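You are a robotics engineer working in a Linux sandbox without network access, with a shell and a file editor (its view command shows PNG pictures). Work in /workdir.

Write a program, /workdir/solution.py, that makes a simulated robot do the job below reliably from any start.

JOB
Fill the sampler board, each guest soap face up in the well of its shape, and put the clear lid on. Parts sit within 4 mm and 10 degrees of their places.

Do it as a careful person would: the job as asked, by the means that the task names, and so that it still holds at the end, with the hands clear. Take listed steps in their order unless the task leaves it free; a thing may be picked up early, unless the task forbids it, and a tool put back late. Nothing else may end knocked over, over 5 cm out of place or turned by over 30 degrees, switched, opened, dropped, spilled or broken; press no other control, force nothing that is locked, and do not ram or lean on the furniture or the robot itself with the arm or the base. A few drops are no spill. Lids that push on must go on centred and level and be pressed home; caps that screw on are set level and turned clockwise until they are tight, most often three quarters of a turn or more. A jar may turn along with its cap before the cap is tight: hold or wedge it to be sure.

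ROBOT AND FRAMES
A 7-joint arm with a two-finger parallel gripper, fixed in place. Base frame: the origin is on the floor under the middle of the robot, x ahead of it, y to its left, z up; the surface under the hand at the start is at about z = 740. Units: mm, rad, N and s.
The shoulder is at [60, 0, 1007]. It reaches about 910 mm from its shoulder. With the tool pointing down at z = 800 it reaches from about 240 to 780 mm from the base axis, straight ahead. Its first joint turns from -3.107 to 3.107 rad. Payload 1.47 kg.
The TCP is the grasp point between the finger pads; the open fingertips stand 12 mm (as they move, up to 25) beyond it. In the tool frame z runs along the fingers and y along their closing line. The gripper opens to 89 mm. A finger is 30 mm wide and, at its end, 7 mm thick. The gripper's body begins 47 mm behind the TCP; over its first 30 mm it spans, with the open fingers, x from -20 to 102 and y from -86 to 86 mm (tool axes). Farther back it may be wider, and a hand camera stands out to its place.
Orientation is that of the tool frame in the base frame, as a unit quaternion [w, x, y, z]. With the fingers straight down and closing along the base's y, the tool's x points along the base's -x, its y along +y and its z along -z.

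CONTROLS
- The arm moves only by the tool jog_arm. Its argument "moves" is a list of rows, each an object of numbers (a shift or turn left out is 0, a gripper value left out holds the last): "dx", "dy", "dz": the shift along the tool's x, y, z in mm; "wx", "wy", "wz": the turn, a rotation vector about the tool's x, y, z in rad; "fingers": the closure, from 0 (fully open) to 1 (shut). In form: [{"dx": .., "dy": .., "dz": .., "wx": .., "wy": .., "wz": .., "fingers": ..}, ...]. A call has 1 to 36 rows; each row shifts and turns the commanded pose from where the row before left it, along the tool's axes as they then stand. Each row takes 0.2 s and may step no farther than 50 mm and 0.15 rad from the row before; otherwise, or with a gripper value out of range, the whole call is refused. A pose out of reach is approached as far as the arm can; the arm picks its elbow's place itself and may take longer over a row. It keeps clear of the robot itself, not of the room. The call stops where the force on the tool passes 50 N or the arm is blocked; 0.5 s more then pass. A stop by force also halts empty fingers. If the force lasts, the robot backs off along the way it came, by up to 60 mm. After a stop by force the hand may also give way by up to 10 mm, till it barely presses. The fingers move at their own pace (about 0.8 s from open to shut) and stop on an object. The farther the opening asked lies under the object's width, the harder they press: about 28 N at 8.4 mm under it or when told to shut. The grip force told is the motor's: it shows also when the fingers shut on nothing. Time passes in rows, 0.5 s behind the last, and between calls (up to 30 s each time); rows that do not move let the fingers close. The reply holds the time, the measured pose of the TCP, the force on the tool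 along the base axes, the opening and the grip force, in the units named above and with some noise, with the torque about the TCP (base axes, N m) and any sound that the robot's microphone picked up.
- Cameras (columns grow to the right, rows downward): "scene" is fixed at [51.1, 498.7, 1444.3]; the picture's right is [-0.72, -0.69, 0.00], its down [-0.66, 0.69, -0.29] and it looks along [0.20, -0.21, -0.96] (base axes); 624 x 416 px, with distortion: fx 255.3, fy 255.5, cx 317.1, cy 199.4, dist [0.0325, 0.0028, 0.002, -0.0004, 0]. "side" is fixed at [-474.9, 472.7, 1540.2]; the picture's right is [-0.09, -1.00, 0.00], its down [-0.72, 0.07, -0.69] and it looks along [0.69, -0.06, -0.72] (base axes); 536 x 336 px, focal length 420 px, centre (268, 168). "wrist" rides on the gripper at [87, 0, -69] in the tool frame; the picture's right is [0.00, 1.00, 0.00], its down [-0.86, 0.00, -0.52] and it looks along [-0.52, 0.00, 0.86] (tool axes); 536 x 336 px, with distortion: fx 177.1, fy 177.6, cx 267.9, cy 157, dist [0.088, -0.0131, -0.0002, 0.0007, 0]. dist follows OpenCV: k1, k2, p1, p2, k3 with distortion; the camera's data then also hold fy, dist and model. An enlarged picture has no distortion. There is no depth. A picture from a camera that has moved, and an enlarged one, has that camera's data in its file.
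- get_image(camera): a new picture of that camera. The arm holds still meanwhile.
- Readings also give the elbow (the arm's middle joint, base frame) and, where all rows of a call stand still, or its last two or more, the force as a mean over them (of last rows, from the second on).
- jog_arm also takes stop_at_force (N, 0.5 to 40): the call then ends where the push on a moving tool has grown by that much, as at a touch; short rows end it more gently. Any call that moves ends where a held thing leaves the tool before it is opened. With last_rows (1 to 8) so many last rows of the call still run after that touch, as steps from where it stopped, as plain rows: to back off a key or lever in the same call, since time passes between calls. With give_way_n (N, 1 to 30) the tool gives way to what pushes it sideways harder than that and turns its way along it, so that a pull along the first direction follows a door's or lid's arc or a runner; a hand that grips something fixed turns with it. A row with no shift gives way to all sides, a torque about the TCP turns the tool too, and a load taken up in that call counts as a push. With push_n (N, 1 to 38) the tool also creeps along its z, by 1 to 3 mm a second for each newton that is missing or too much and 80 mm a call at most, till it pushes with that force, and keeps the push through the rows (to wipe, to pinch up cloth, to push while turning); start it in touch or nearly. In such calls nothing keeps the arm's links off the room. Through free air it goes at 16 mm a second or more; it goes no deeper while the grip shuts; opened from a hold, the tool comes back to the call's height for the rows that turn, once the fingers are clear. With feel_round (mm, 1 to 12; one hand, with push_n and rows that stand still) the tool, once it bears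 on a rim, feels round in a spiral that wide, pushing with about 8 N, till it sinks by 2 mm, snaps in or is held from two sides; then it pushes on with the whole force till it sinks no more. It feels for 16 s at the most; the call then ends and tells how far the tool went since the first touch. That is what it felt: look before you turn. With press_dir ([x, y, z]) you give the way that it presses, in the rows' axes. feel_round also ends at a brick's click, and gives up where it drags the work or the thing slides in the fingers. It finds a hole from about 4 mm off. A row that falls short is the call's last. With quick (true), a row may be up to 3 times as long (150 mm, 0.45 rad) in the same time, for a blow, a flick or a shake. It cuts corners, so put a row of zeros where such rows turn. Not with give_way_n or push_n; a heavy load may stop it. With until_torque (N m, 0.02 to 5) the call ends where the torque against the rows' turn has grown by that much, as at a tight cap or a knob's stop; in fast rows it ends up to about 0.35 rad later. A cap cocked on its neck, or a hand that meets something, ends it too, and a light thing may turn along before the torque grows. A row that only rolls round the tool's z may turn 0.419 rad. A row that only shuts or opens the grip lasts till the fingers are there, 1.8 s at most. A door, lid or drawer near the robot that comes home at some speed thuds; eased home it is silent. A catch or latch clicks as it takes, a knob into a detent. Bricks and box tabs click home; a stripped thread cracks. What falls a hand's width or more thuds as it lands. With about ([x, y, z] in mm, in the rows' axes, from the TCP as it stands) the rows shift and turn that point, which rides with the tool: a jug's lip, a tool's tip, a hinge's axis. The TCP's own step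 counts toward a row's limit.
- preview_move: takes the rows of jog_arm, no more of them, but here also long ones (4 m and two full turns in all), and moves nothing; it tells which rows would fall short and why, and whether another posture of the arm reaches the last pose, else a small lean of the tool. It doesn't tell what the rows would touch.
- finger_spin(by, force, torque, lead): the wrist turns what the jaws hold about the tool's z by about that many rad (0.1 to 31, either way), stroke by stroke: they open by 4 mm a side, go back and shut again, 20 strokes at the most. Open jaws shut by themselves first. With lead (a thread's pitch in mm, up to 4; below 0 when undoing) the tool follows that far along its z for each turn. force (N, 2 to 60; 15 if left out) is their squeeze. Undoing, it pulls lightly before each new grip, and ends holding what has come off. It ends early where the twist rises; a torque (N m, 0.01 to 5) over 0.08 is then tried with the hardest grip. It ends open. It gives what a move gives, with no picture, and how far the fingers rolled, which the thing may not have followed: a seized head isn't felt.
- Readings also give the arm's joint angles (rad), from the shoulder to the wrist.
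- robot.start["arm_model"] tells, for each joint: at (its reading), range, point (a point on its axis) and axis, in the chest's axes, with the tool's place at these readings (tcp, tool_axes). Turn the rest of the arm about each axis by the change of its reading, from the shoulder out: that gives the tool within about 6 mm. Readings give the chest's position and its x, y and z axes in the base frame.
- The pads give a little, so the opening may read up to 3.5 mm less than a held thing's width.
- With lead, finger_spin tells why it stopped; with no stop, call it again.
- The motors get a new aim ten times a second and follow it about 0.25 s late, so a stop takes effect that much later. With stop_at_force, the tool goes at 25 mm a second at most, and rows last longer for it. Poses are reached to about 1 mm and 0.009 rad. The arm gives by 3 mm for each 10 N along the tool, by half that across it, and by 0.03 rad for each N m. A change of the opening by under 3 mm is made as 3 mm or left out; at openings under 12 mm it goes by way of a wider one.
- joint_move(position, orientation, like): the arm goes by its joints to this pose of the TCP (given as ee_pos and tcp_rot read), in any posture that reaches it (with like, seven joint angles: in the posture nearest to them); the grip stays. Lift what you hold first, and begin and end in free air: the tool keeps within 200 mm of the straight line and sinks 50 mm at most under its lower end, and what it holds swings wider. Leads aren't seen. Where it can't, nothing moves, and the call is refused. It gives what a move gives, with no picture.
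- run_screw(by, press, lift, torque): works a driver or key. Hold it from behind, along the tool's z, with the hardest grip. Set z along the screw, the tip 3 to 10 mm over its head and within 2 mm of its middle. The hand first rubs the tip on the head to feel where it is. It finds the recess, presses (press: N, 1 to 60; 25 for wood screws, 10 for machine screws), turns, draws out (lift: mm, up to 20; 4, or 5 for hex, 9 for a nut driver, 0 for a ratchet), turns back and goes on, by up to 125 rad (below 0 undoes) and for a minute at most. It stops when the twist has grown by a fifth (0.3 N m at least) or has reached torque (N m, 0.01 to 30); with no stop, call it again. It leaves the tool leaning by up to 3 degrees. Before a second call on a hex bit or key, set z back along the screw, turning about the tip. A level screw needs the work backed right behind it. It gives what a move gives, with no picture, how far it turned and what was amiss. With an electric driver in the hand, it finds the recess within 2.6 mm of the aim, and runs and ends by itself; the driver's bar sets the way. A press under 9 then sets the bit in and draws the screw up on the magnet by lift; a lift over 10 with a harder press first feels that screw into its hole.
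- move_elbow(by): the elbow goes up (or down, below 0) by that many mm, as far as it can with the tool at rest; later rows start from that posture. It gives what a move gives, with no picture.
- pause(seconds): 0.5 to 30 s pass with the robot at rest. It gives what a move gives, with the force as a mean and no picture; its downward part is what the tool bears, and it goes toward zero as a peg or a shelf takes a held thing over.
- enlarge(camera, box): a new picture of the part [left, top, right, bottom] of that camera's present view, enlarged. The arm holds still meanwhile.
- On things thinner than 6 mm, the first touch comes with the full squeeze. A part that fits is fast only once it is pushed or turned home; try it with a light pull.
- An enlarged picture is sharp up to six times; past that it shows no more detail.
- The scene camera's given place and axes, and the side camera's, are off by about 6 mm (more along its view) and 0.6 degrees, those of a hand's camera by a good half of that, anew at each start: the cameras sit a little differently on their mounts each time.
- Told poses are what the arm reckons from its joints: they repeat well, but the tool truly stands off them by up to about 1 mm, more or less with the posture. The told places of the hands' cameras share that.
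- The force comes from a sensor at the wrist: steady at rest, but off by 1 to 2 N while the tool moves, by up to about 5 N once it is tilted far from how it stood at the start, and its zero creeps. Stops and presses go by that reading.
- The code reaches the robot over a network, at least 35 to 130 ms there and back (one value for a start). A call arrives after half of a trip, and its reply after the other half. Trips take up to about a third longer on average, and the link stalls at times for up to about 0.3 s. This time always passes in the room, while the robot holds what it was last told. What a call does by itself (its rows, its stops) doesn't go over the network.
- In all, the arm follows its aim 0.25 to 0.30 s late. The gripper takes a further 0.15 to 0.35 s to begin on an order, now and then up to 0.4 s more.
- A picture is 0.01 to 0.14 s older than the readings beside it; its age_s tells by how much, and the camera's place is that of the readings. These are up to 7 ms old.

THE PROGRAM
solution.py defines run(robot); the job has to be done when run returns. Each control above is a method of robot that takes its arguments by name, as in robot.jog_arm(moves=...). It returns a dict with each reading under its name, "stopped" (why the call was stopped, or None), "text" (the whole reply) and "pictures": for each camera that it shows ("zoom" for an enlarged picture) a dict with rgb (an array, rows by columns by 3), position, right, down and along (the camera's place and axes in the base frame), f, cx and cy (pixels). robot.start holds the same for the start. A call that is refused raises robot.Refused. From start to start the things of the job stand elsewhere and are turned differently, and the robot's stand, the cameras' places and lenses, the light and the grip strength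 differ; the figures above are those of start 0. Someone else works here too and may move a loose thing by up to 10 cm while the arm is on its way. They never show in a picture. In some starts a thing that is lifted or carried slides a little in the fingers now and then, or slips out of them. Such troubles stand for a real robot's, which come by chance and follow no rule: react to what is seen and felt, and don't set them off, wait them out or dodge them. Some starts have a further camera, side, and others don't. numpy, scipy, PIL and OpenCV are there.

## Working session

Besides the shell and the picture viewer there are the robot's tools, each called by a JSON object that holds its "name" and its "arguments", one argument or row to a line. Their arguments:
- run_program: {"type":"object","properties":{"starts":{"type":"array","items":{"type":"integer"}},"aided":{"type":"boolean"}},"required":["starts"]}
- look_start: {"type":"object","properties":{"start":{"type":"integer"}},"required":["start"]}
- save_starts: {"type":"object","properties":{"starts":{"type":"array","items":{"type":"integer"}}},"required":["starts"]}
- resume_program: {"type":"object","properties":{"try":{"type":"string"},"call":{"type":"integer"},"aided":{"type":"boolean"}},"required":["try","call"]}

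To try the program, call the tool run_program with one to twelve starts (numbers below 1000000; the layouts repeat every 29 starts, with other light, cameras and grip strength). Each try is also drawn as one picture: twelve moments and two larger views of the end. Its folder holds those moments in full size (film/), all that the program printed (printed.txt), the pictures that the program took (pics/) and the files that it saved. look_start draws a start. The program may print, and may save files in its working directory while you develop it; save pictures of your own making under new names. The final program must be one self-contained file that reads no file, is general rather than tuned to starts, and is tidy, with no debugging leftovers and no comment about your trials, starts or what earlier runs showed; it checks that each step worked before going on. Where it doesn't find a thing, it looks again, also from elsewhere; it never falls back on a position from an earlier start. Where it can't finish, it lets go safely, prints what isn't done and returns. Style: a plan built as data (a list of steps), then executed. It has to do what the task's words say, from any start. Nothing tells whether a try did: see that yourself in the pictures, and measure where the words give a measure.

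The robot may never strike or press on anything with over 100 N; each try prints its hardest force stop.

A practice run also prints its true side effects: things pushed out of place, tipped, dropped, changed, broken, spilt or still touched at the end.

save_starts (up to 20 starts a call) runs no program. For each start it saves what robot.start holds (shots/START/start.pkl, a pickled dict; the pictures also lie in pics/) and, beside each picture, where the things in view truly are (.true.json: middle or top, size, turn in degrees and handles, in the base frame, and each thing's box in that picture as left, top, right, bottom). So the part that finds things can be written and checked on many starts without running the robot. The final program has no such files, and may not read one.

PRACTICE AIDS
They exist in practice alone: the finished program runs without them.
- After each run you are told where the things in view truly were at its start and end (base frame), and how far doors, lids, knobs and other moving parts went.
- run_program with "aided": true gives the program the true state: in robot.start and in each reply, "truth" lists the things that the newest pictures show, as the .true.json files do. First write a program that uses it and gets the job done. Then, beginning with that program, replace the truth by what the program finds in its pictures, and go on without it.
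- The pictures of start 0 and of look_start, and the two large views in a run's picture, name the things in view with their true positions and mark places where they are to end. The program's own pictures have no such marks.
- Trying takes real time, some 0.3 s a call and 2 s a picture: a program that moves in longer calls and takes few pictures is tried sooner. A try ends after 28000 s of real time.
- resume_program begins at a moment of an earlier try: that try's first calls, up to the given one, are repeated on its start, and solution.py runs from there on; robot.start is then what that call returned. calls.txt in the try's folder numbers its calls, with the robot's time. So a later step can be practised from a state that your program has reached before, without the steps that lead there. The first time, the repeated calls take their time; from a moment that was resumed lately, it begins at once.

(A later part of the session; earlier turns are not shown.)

View /workdir/v/scenes0.png

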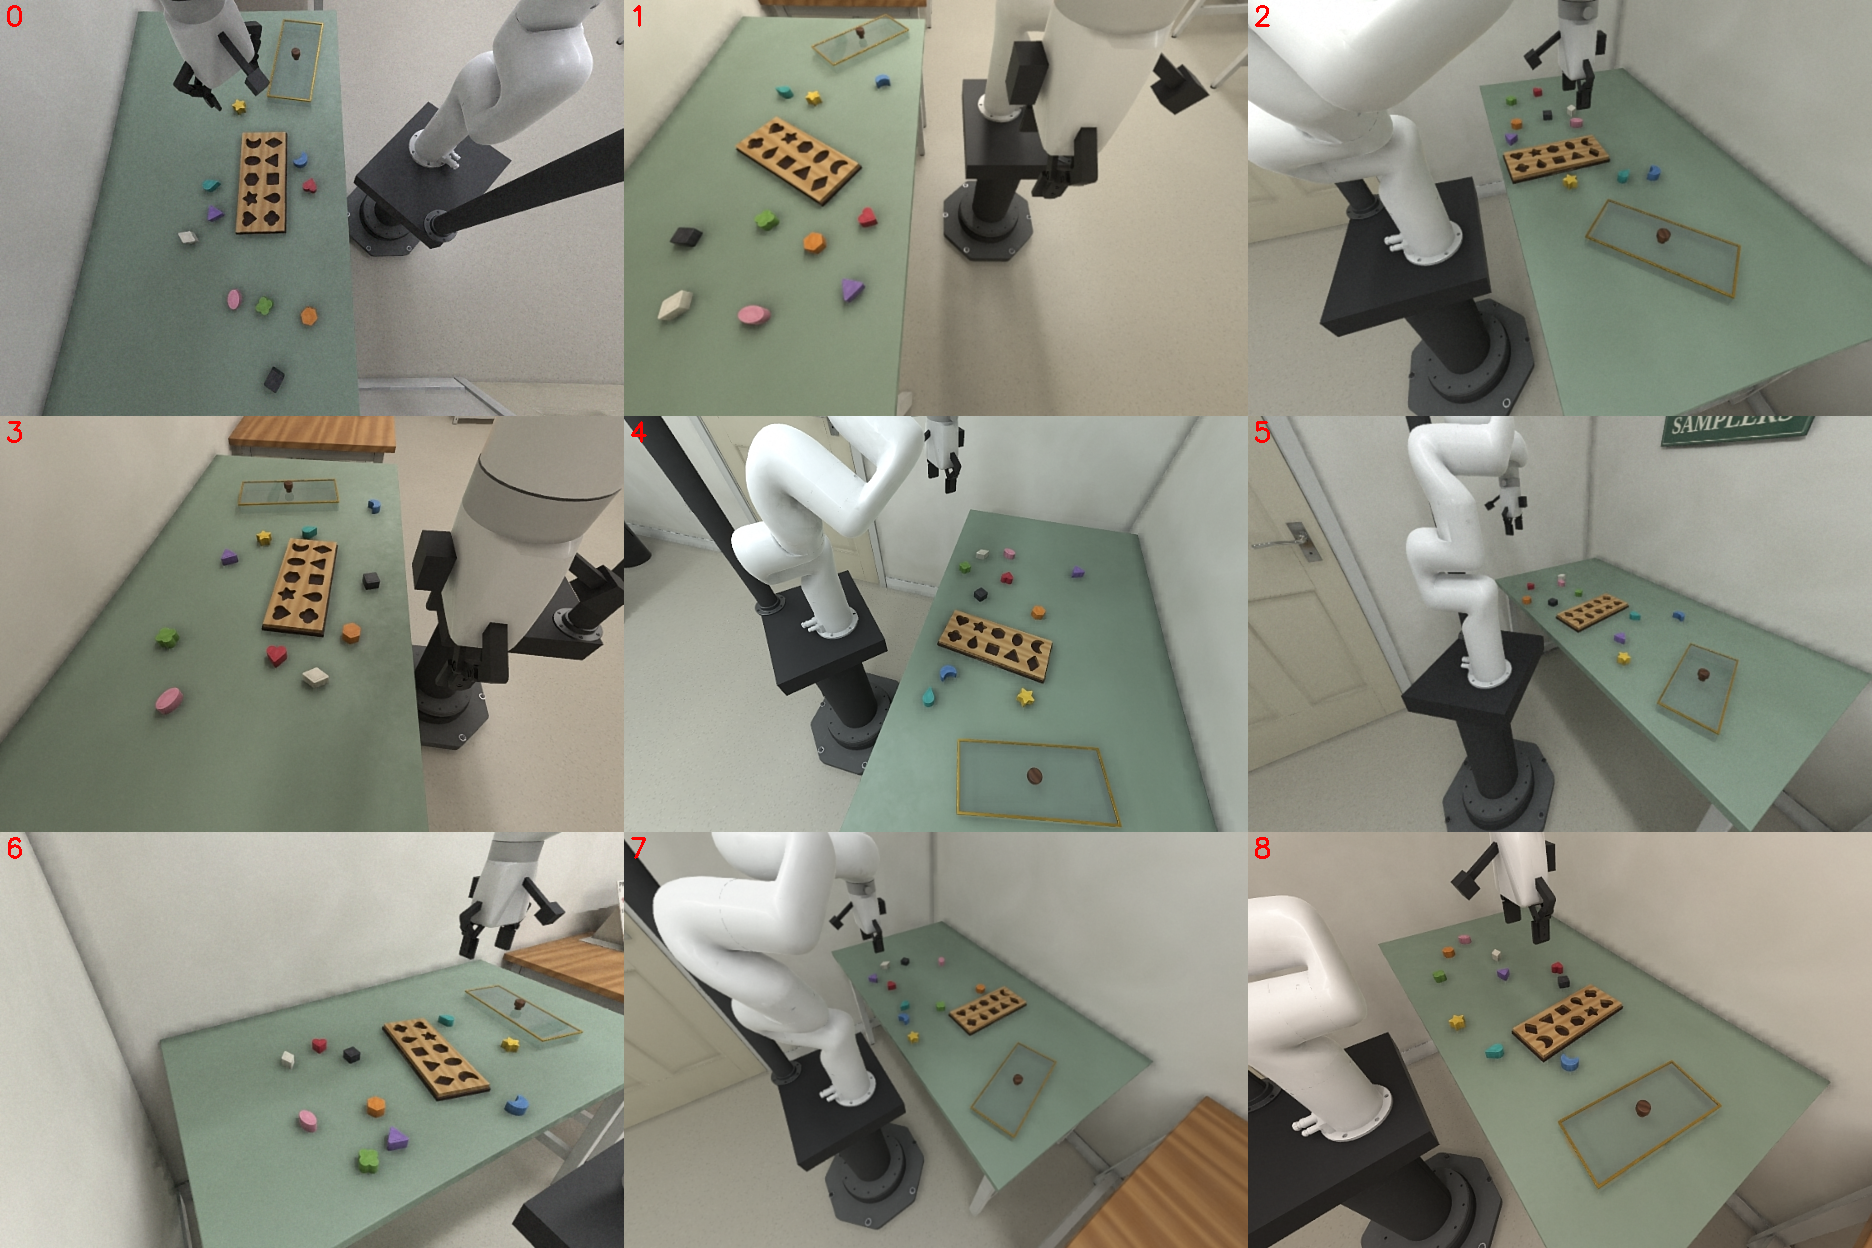

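View /workdir/v/scenes1.png

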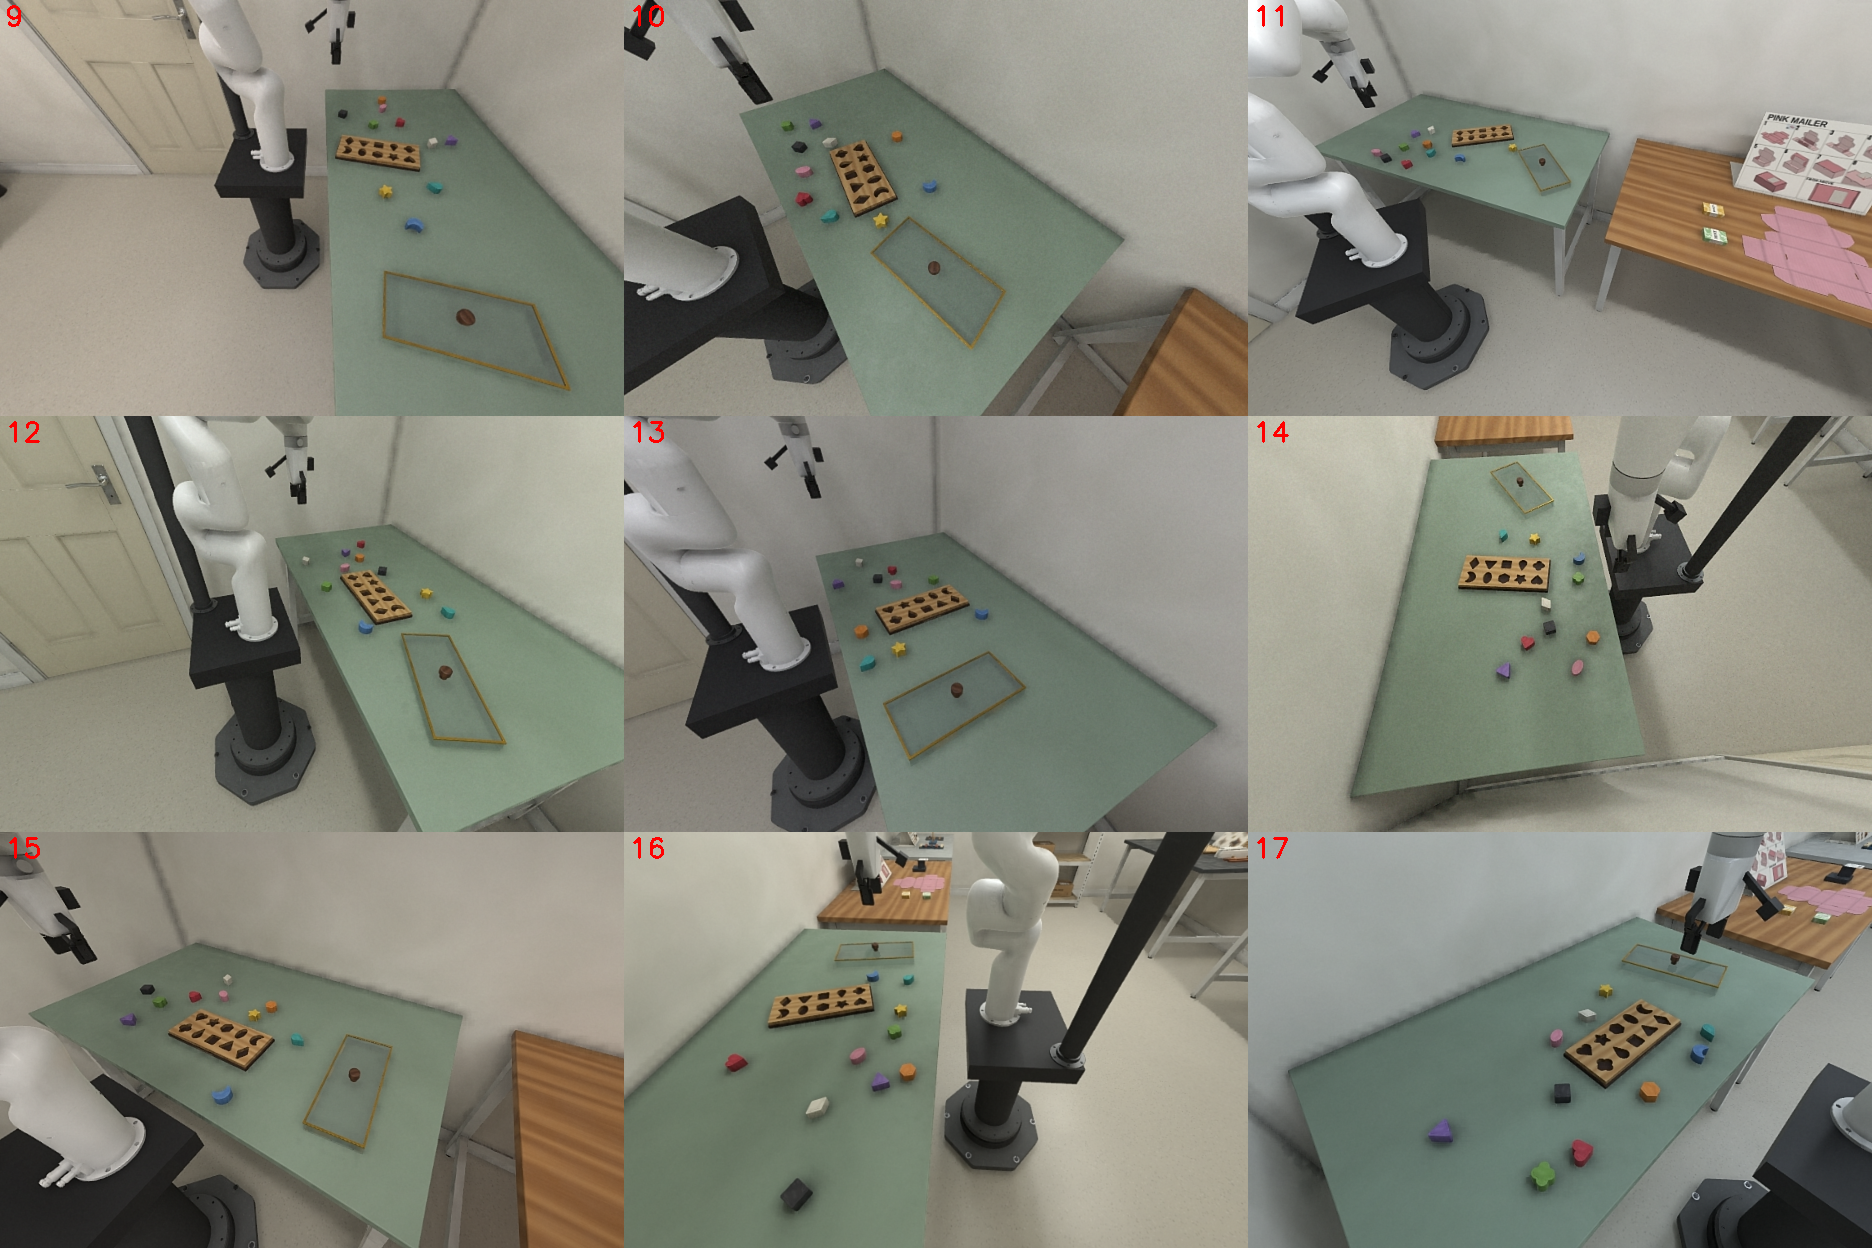

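View /workdir/v/scenes2.png

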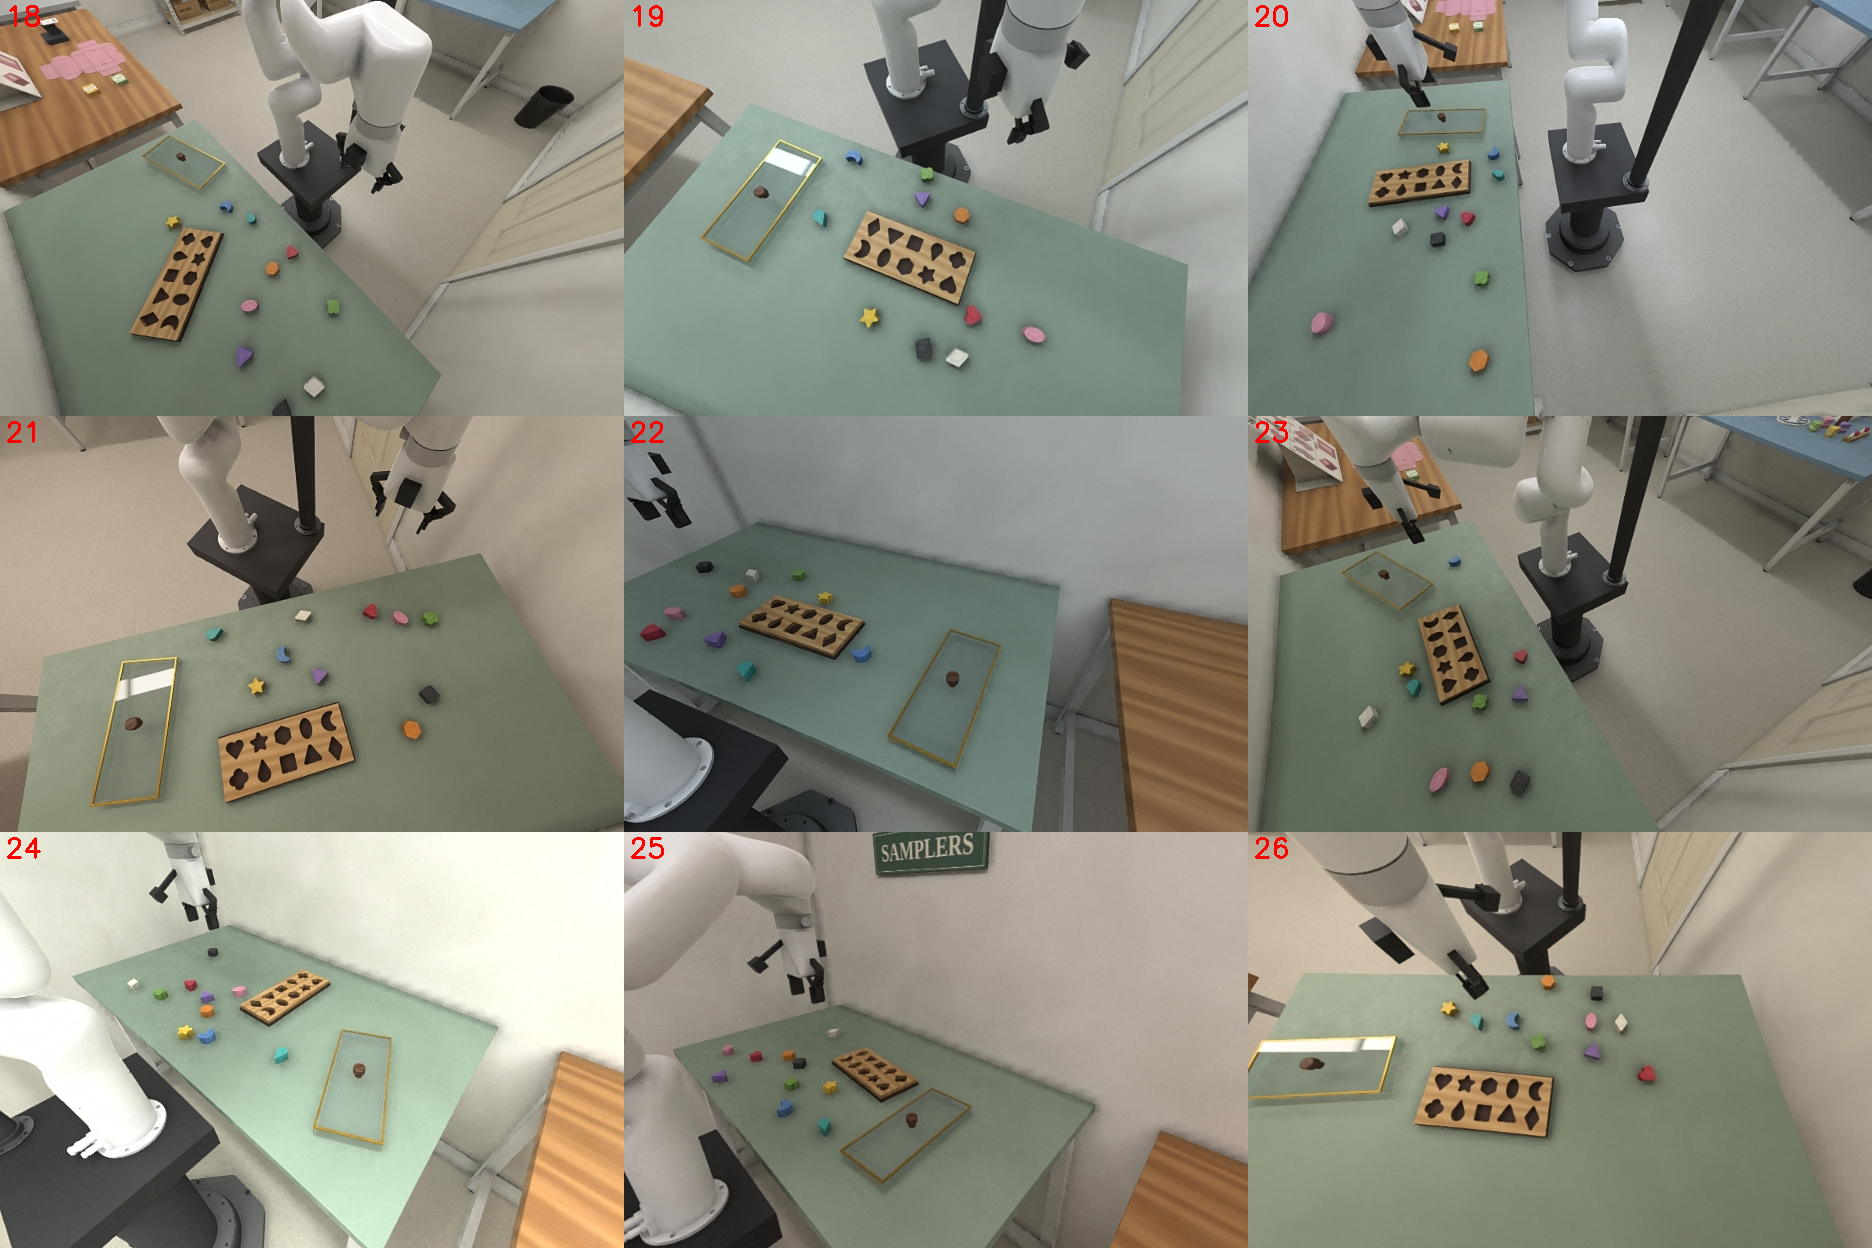

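```bash
cd /workdir; cat > /tmp/a.py <<'E'
import pickle,json,glob,numpy as np,cv2,os
for i in range(29):
    T={}
    for f in glob.glob(f'shots/{i}/pics/*.true.json'):
        for t in json.load(open(f))['things']: T[t['name']]=t
    S={k:t for k,t in T.items() if 'soap' in k}
    P=np.array([t['centre'][:2] for t in S.values()])
    r=np.hypot(P[:,0]-60,P[:,1]); az=np.degrees(np.arctan2(P[:,1],P[:,0]-60))
    D=np.linalg.norm(P[:,None]-P[None],axis=2)+np.eye(10)*1e4
    o=[]
    for b in ('sampler board','clear sampler lid'):
        t=T[b]; a=np.radians(t['yaw']); R=np.array([[np.cos(a),-np.sin(a)],[np.sin(a),np.cos(a)]])
        q=np.abs((P-t['centre'][:2])@R)-[153,68]
        o.append(np.linalg.norm(np.maximum(q,0),axis=1).min().round())
        cs=np.array([[sx*116,sy*29] for sx in(-1,1) for sy in (-1,1)])@R.T+t['centre'][:2]
        if b=='sampler board': rr=np.hypot(cs[:,0]-60,cs[:,1]); o.append((rr.min().round(),rr.max().round()))
    print(i,'r',r.min().round(),np.sort(r)[-3:].round(),'az',az.min().round(),az.max().round(),'mind',D.min().round(),[ (float(x) if np.isscalar(x) else tuple(map(float,x))) for x in o],set(t['tilt'] for t in T.values()),set(tuple(t['foot_top_z']) for t in S.values()))
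E
python3 /tmp/a.py
cat > solution.py <<'E'
import numpy as np, pickle
from scipy.spatial.transform import Rotation as Rot
def rot(q): return Rot.from_quat([q[1],q[2],q[3],q[0]]).as_matrix()
def down(yaw,tilt=0):
    R=Rot.from_euler('z',yaw).as_matrix()@np.diag([-1.,1,-1])
    return R@Rot.from_euler('y',tilt).as_matrix()
def run(robot):
    st={'r':robot.start}
    print(robot.start.keys()); print(robot.start['truth'][:2])
    T={t['name'].split()[0]:t for t in robot.start['truth']}
    log=[]
    def go(p,R,f=None):
        r=st['r']; p0=np.array(r['ee_pos']); R0=rot(r['tcp_rot'])
        w=Rot.from_matrix(R0.T@R).as_rotvec()
        n=int(max(1,np.ceil(np.linalg.norm(p-p0)/40),np.ceil(np.linalg.norm(w)/.14)))
        rows=[];Rc=R0
        for i in range(n):
            d=Rc.T@(p-p0)/n
            row=dict(dx=d[0],dy=d[1],dz=d[2],wx=w[0]/n,wy=w[1]/n,wz=w[2]/n)
            if f is not None: row['fingers']=f
            rows.append({k:float(v) for k,v in row.items()})
            Rc=Rc@Rot.from_rotvec(w/n).as_matrix()
        r=robot.jog_arm(moves=rows); st['r']=r
        print('go',p,r['ee_pos'],r['stopped'],list(r['pictures']))
        return r
    def shot(name,box=None):
        r=robot.get_image(camera='wrist') if box is None else robot.enlarge(camera='wrist',box=box)
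        log.append((name,r))
        return r
    def look(c,dist):
        R=down(0,0.543)
        p=np.array(c)+[0,0,dist]-R@np.array([87,0,-69.])
        go(p,R)
    b=T['sampler']['centre']
    look([b[0],b[1],761],200)
    print(st['r']['text'])
    print(shot('board')['text']); r=shot('boardz',[90,45,446,269]); print(r['text']); print({k:(v if k!='rgb' else v.shape) for k,v in r['pictures']['zoom'].items()})
    a=np.radians(T['sampler']['yaw']);u=np.array([np.cos(a),np.sin(a)])
    for s in (-90,0,90):
        look([b[0]+s*u[0],b[1]+s*u[1],761],180)
        shot('boardz%d'%s,[134,73,402,241])
    for k in ('heart','star','moon','drop','triangle','diamond','oval','clover','hexagon','square','clear'):
        c=T[k]['centre']
        look([c[0],c[1],764],240 if k=='clear' else 180)
        shot(k,[90,45,446,269] if k=='clear' else [220,127,316,187])
    pickle.dump(log,open('log.pkl','wb'))
E
```

```text
0 r 376.0 [687. 732. 734.] az 30.0 97.0 mind 77.0 [43.0, (467.0, 565.0), 91.0] {0} {(740.0, 764.0)}
1 r 370.0 [760. 814. 852.] az -16.0 57.0 mind 99.0 [91.0, (483.0, 666.0), 139.0] {0} {(740.0, 764.0)}
2 r 376.0 [697. 701. 793.] az 6.0 65.0 mind 89.0 [59.0, (309.0, 538.0), 129.0] {0} {(740.0, 764.0)}
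3 r 294.0 [647. 767. 778.] az -41.0 44.0 mind 92.0 [44.0, (409.0, 524.0), 113.0] {0} {(740.0, 764.0)}
4 r 378.0 [625. 662. 832.] az -70.0 5.0 mind 83.0 [64.0, (361.0, 600.0), 114.0] {0} {(740.0, 764.0)}
5 r 417.0 [672. 752. 760.] az 19.0 98.0 mind 83.0 [75.0, (383.0, 619.0), 147.0] {0} {(740.0, 764.0)}
6 r 246.0 [617. 707. 744.] az -19.0 55.0 mind 78.0 [62.0, (359.0, 595.0), 69.0] {0} {(740.0, 764.0)}
7 r 260.0 [669. 709. 757.] az 15.0 61.0 mind 73.0 [48.0, (468.0, 703.0), 313.0] {0} {(740.0, 764.0)}
8 r 295.0 [645. 675. 737.] az -21.0 53.0 mind 88.0 [51.0, (408.0, 646.0), 126.0] {0} {(740.0, 764.0)}
9 r 407.0 [612. 650. 690.] az -34.0 50.0 mind 79.0 [63.0, (265.0, 503.0), 166.0] {0} {(740.0, 764.0)}
10 r 260.0 [590. 593. 644.] az -20.0 56.0 mind 106.0 [54.0, (387.0, 507.0), 59.0] {0} {(740.0, 764.0)}
11 r 455.0 [666. 721. 748.] az 37.0 95.0 mind 72.0 [92.0, (643.0, 800.0), 59.0] {0} {(740.0, 764.0)}
12 r 316.0 [614. 625. 737.] az -20.0 55.0 mind 77.0 [46.0, (404.0, 486.0), 109.0] {0} {(740.0, 764.0)}
13 r 209.0 [547. 567. 601.] az -38.0 58.0 mind 88.0 [72.0, (316.0, 549.0), 150.0] {0} {(740.0, 764.0)}
14 r 231.0 [547. 567. 662.] az -8.0 60.0 mind 84.0 [53.0, (379.0, 616.0), 125.0] {0} {(740.0, 764.0)}
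15 r 231.0 [553. 630. 668.] az -32.0 53.0 mind 71.0 [60.0, (333.0, 411.0), 133.0] {0} {(740.0, 764.0)}
16 r 312.0 [572. 668. 736.] az -27.0 52.0 mind 71.0 [53.0, (449.0, 687.0), 98.0] {0} {(740.0, 764.0)}
17 r 325.0 [642. 653. 826.] az -2.0 57.0 mind 82.0 [50.0, (445.0, 567.0), 162.0] {0} {(740.0, 764.0)}
18 r 317.0 [685. 739. 779.] az -7.0 61.0 mind 73.0 [46.0, (458.0, 693.0), 123.0] {0} {(740.0, 764.0)}
19 r 308.0 [761. 788. 797.] az 41.0 91.0 mind 76.0 [40.0, (489.0, 636.0), 84.0] {0} {(740.0, 764.0)}
20 r 308.0 [630. 698. 851.] az -10.0 60.0 mind 83.0 [72.0, (431.0, 668.0), 56.0] {0} {(740.0, 764.0)}
21 r 334.0 [648. 737. 756.] az 26.0 94.0 mind 84.0 [80.0, (623.0, 688.0), 107.0] {0} {(740.0, 764.0)}
22 r 211.0 [601. 617. 724.] az -25.0 60.0 mind 76.0 [44.0, (355.0, 440.0), 171.0] {0} {(740.0, 764.0)}
23 r 387.0 [704. 725. 736.] az -32.0 55.0 mind 67.0 [46.0, (421.0, 554.0), 130.0] {0} {(740.0, 764.0)}
24 r 276.0 [543. 596. 803.] az -16.0 66.0 mind 71.0 [70.0, (440.0, 678.0), 139.0] {0} {(740.0, 764.0)}
25 r 276.0 [609. 705. 786.] az 1.0 68.0 mind 83.0 [76.0, (483.0, 616.0), 115.0] {0} {(740.0, 764.0)}
26 r 380.0 [600. 631. 745.] az 31.0 84.0 mind 81.0 [84.0, (637.0, 725.0), 139.0] {0} {(740.0, 764.0)}
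27 r 275.0 [711. 753. 801.] az -20.0 42.0 mind 86.0 [80.0, (383.0, 622.0), 113.0] {0} {(740.0, 764.0)}
28 r 330.0 [678. 700. 845.] az 1.0 61.0 mind 72.0 [81.0, (304.0, 543.0), 59.0] {0} {(740.0, 764.0)}
```

{"name": "run_program", "arguments": {
  "starts": [0],
  "aided": true
}}

```text
start 0: the program ran to its end; ended at 31 s after 31 calls; force stops 0; side effects: none; picture: runs/004_start0/film.png
truly, at the start (base frame, mm): sampler board middle [345.0, 416.0, 750.0], turned -45.0 degrees; heart guest soap middle [235.0, 333.0, 752.0], turned 29.0 degrees; star guest soap middle [576.0, 300.0, 752.0], turned -42.0 degrees; hexagon guest soap middle [1.0, 579.0, 752.0], turned 60.0 degrees; oval guest soap middle [162.0, 679.0, 752.0], turned -128.0 degrees; moon guest soap middle [307.0, 297.0, 752.0], turned -1.0 degrees; clover guest soap middle [97.0, 638.0, 752.0], turned -29.0 degrees; drop guest soap middle [438.0, 526.0, 752.0], turned 156.0 degrees; square guest soap middle [-34.0, 728.0, 752.0], turned 14.0 degrees; triangle guest soap middle [364.0, 570.0, 752.0], turned 133.0 degrees; diamond guest soap middle [367.0, 664.0, 752.0], turned 111.0 degrees; clear sampler lid middle [564.0, 58.0, 771.0], turned -54.0 degrees
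truly, at the end (base frame, mm): sampler board middle [345.0, 416.0, 750.0], turned -45.0 degrees; heart guest soap middle [235.0, 333.0, 752.0], turned 29.0 degrees; star guest soap middle [576.0, 300.0, 752.0], turned -42.0 degrees; hexagon guest soap middle [1.0, 579.0, 752.0], turned 60.0 degrees; oval guest soap middle [162.0, 679.0, 752.0], turned -128.0 degrees; moon guest soap middle [307.0, 297.0, 752.0], turned -1.0 degrees; clover guest soap middle [97.0, 638.0, 752.0], turned -29.0 degrees; drop guest soap middle [438.0, 526.0, 752.0], turned 156.0 degrees; square guest soap middle [-34.0, 728.0, 752.0], turned 14.0 degrees; triangle guest soap middle [364.0, 570.0, 752.0], turned 133.0 degrees; diamond guest soap middle [367.0, 664.0, 752.0], turned 111.0 degrees; clear sampler lid middle [564.0, 58.0, 771.0], turned -54.0 degrees
dict_keys(['stopped', 'text', 'time_s', 'ee_pos', 'tcp_rot', 'force', 'moment', 'opening', 'grip_force', 'joint angles', 'elbow', 'chest position', 'chest axes', 'truth', 'pictures', 'arm_model'])
[{'name': 'sampler board', 'centre': [345.0, 416.0, 750.0], 'size': [306.0, 136.0, 21.0], 'yaw': -45.0, 'tilt': 0, 'foot_top_z': [740.0, 761.0]}, {'name': 'heart guest soap', 'centre': [235.0, 333.0, 752.0], 'size': [40.0, 37.0, 24.0], 'yaw': 29.0, 'tilt': 0, 'foot_top_z': [740.0, 764.0]}]
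go [383.83336098 416.         856.97130168] [384.2, 416.2, 856.4] None []
time_s: 1.7
ee_pos: [384.2, 416.2, 856.4]
tcp_rot: [-0.268, 0.002, 0.963, -0.001]
force: [0.4, 0.0, 0.2]
moment: [0.02, 0.03, -0.02]
opening: 88.8
grip_force: 0.1
joint angles: [0.693, 0.623, 0.075, 1.508, 0.325, 1.429, -2.489]
elbow: [222.1, 139.0, 1213.8]
joints allow a turn about the tool's z of: [5.934, -1.396]
chest position: [-0.2, 0.0, 1007.0]
chest axes: [[1.0, 0.0, 0.0], [0.0, 1.0, 0.0], [0.0, 0.0, 1.0]]
taken
1.53 times; it has an f, cx and cy of its own
{'position': array([345.8, 416.1, 961.5]), 'right': array([ 0.0043,  1.    , -0.0031]), 'down': array([ 1.0e+00, -4.3e-03,  8.0e-04]), 'along': array([ 7.0e-04, -3.1e-03, -1.0e+00]), 'f': 271.3, 'cx': 268.2, 'cy': 165.7, 'age_s': 0.095, 'rgb': (332, 536, 3)}
go [320.19375067 479.63961031 836.97130168] [319.1, 479.5, 837.4] None []
go [383.83336098 416.         836.97130168] [384.0, 416.4, 837.6] None []
go [447.47297128 352.36038969 836.97130168] [447.5, 351.6, 837.4] None []
go [273.83336098 333.         839.97130168] [273.4, 332.6, 839.6] None []
go [614.83336098 300.         839.97130168] [575.8, 303.4, 839.3] None []
go [345.83336098 297.         839.97130168] [345.2, 296.4, 841.3] None []
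go [476.83336098 526.         839.97130168] [453.7, 489.5, 839.5] None []
go [402.83336098 570.         839.97130168] [441.4, 505.5, 839.2] None []
go [405.83336098 664.         839.97130168] [439.6, 507.1, 839.8] None []
go [200.83336098 679.         839.97130168] [229.7, 656.5, 839.3] None []
go [135.83336098 638.         839.97130168] [137.0, 637.7, 840.6] None []
go [ 39.83336098 579.         839.97130168] [40.1, 579.6, 840.5] None []
go [  4.83336098 728.         839.97130168] [6.0, 718.8, 838.9] None []
go [602.83336098  58.         899.97130168] [599.9, 54.6, 900.1] None []
```

```bash
cd /workdir; ls runs/004_start0 runs/004_start0/pics; cat runs/004_start0/calls.txt | cut -c1-200 | head -8; cat > /tmp/c.py <<'E'
import pickle,numpy as np,cv2
L=pickle.load(open('runs/004_start0/log.pkl','rb'))
ims=[]
for n,r in L:
    p=list(r['pictures'].values())[0]
    im=np.zeros((336,536,3),np.uint8); a=p['rgb'][:,:,::-1]; im[:a.shape[0],:a.shape[1]]=a
    cv2.putText(im,n,(5,20),0,0.6,(0,0,255),2); ims.append(im); print(n,a.shape,p['f'],p['cx'],p['cy'],p['position'],p['along'])
ims+=[ims[0]*0]*2
cv2.imwrite('v/a.png',np.vstack([np.hstack(ims[r*3:r*3+3]) for r in range(3)]))
cv2.imwrite('v/b.png',np.vstack([np.hstack(ims[r*3:r*3+3]) for r in range(3,6)]))
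E
python3 /tmp/c.py
```

```text
runs/004_start0:
calls.txt
film
film.png
log.pkl
pics
printed.txt
solution.py

runs/004_start0/pics:
000_scene.json
000_scene.png
000_side.json
000_side.png
000_wrist.json
000_wrist.png
002_wrist.json
002_wrist.png
003_zoom.json
003_zoom.png
005_zoom.json
005_zoom.png
007_zoom.json
007_zoom.png
010_zoom.json
010_zoom.png
012_zoom.json
012_zoom.png
014_zoom.json
014_zoom.png
017_zoom.json
017_zoom.png
019_zoom.json
019_zoom.png
021_zoom.json
021_zoom.png
023_zoom.json
023_zoom.png
026_zoom.json
026_zoom.png
028_zoom.json
028_zoom.png
030_zoom.json
030_zoom.png
033_zoom.json
033_zoom.png
036_zoom.json
036_zoom.png
1 1.7 s jog_arm
2 1.8 s get_image
3 1.9 s enlarge
4 3.2 s jog_arm
5 3.3 s enlarge
6 4.5 s jog_arm
7 4.5 s enlarge
8 6.0 s jog_arm
board (336, 536, 3) 177.1 267.9 157.0 [346.1 416.  961.3] [ 1.0e-04 -3.6e-03 -1.0e+00]
boardz (332, 536, 3) 271.3 268.2 165.7 [345.8 416.1 961.5] [ 7.0e-04 -3.1e-03 -1.0e+00]
boardz-90 (332, 536, 3) 357.2 268.1 165.7 [281.4 478.6 942.4] [ 0.0014  0.0049 -1.    ]
boardz0 (332, 536, 3) 357.2 268.1 165.7 [346.5 415.2 941.6] [-3.1e-03 -6.0e-04 -1.0e+00]
boardz90 (332, 536, 3) 357.2 268.1 165.7 [409.4 351.2 941.8] [ 0.0038 -0.0041 -1.    ]
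heart (332, 536, 3) 984.3 267.4 165.8 [235.9 332.5 944.7] [-0.0056 -0.0032 -1.    ]
star (332, 536, 3) 984.3 267.4 165.8 [537.8 302.8 944. ] [ 0.0021 -0.0016 -1.    ]
moon (332, 536, 3) 984.3 267.4 165.8 [307.7 297.1 945.5] [-4.2e-03  4.0e-04 -1.0e+00]
drop (332, 536, 3) 984.3 267.4 165.8 [416.3 488.5 945.4] [-3.0e-04  2.9e-03 -1.0e+00]
triangle (332, 536, 3) 984.3 267.4 165.8 [402.5 504.8 943.5] [ 0.0058  0.0017 -1.    ]
diamond (332, 536, 3) 984.3 267.4 165.8 [401.1 506.1 943.9] [ 0.006   0.0019 -1.    ]
oval (332, 536, 3) 984.3 267.4 165.8 [191.7 655.9 943.6] [ 4.7e-03  5.0e-04 -1.0e+00]
clover (332, 536, 3) 984.3 267.4 165.8 [ 99.3 637.3 945.1] [-3.4e-03 -3.0e-04 -1.0e+00]
hexagon (332, 536, 3) 984.3 267.4 165.8 [  2.6 579.3 945.1] [-0.0037 -0.0022 -1.    ]
square (332, 536, 3) 984.3 267.4 165.8 [-31.8 718.2 943.9] [ 1.1e-03 -6.0e-04 -1.0e+00]
clear (332, 536, 3) 271.3 268.2 165.7 [ 562.2   54.8 1005. ] [-0.0035 -0.0024 -1.    ]
```

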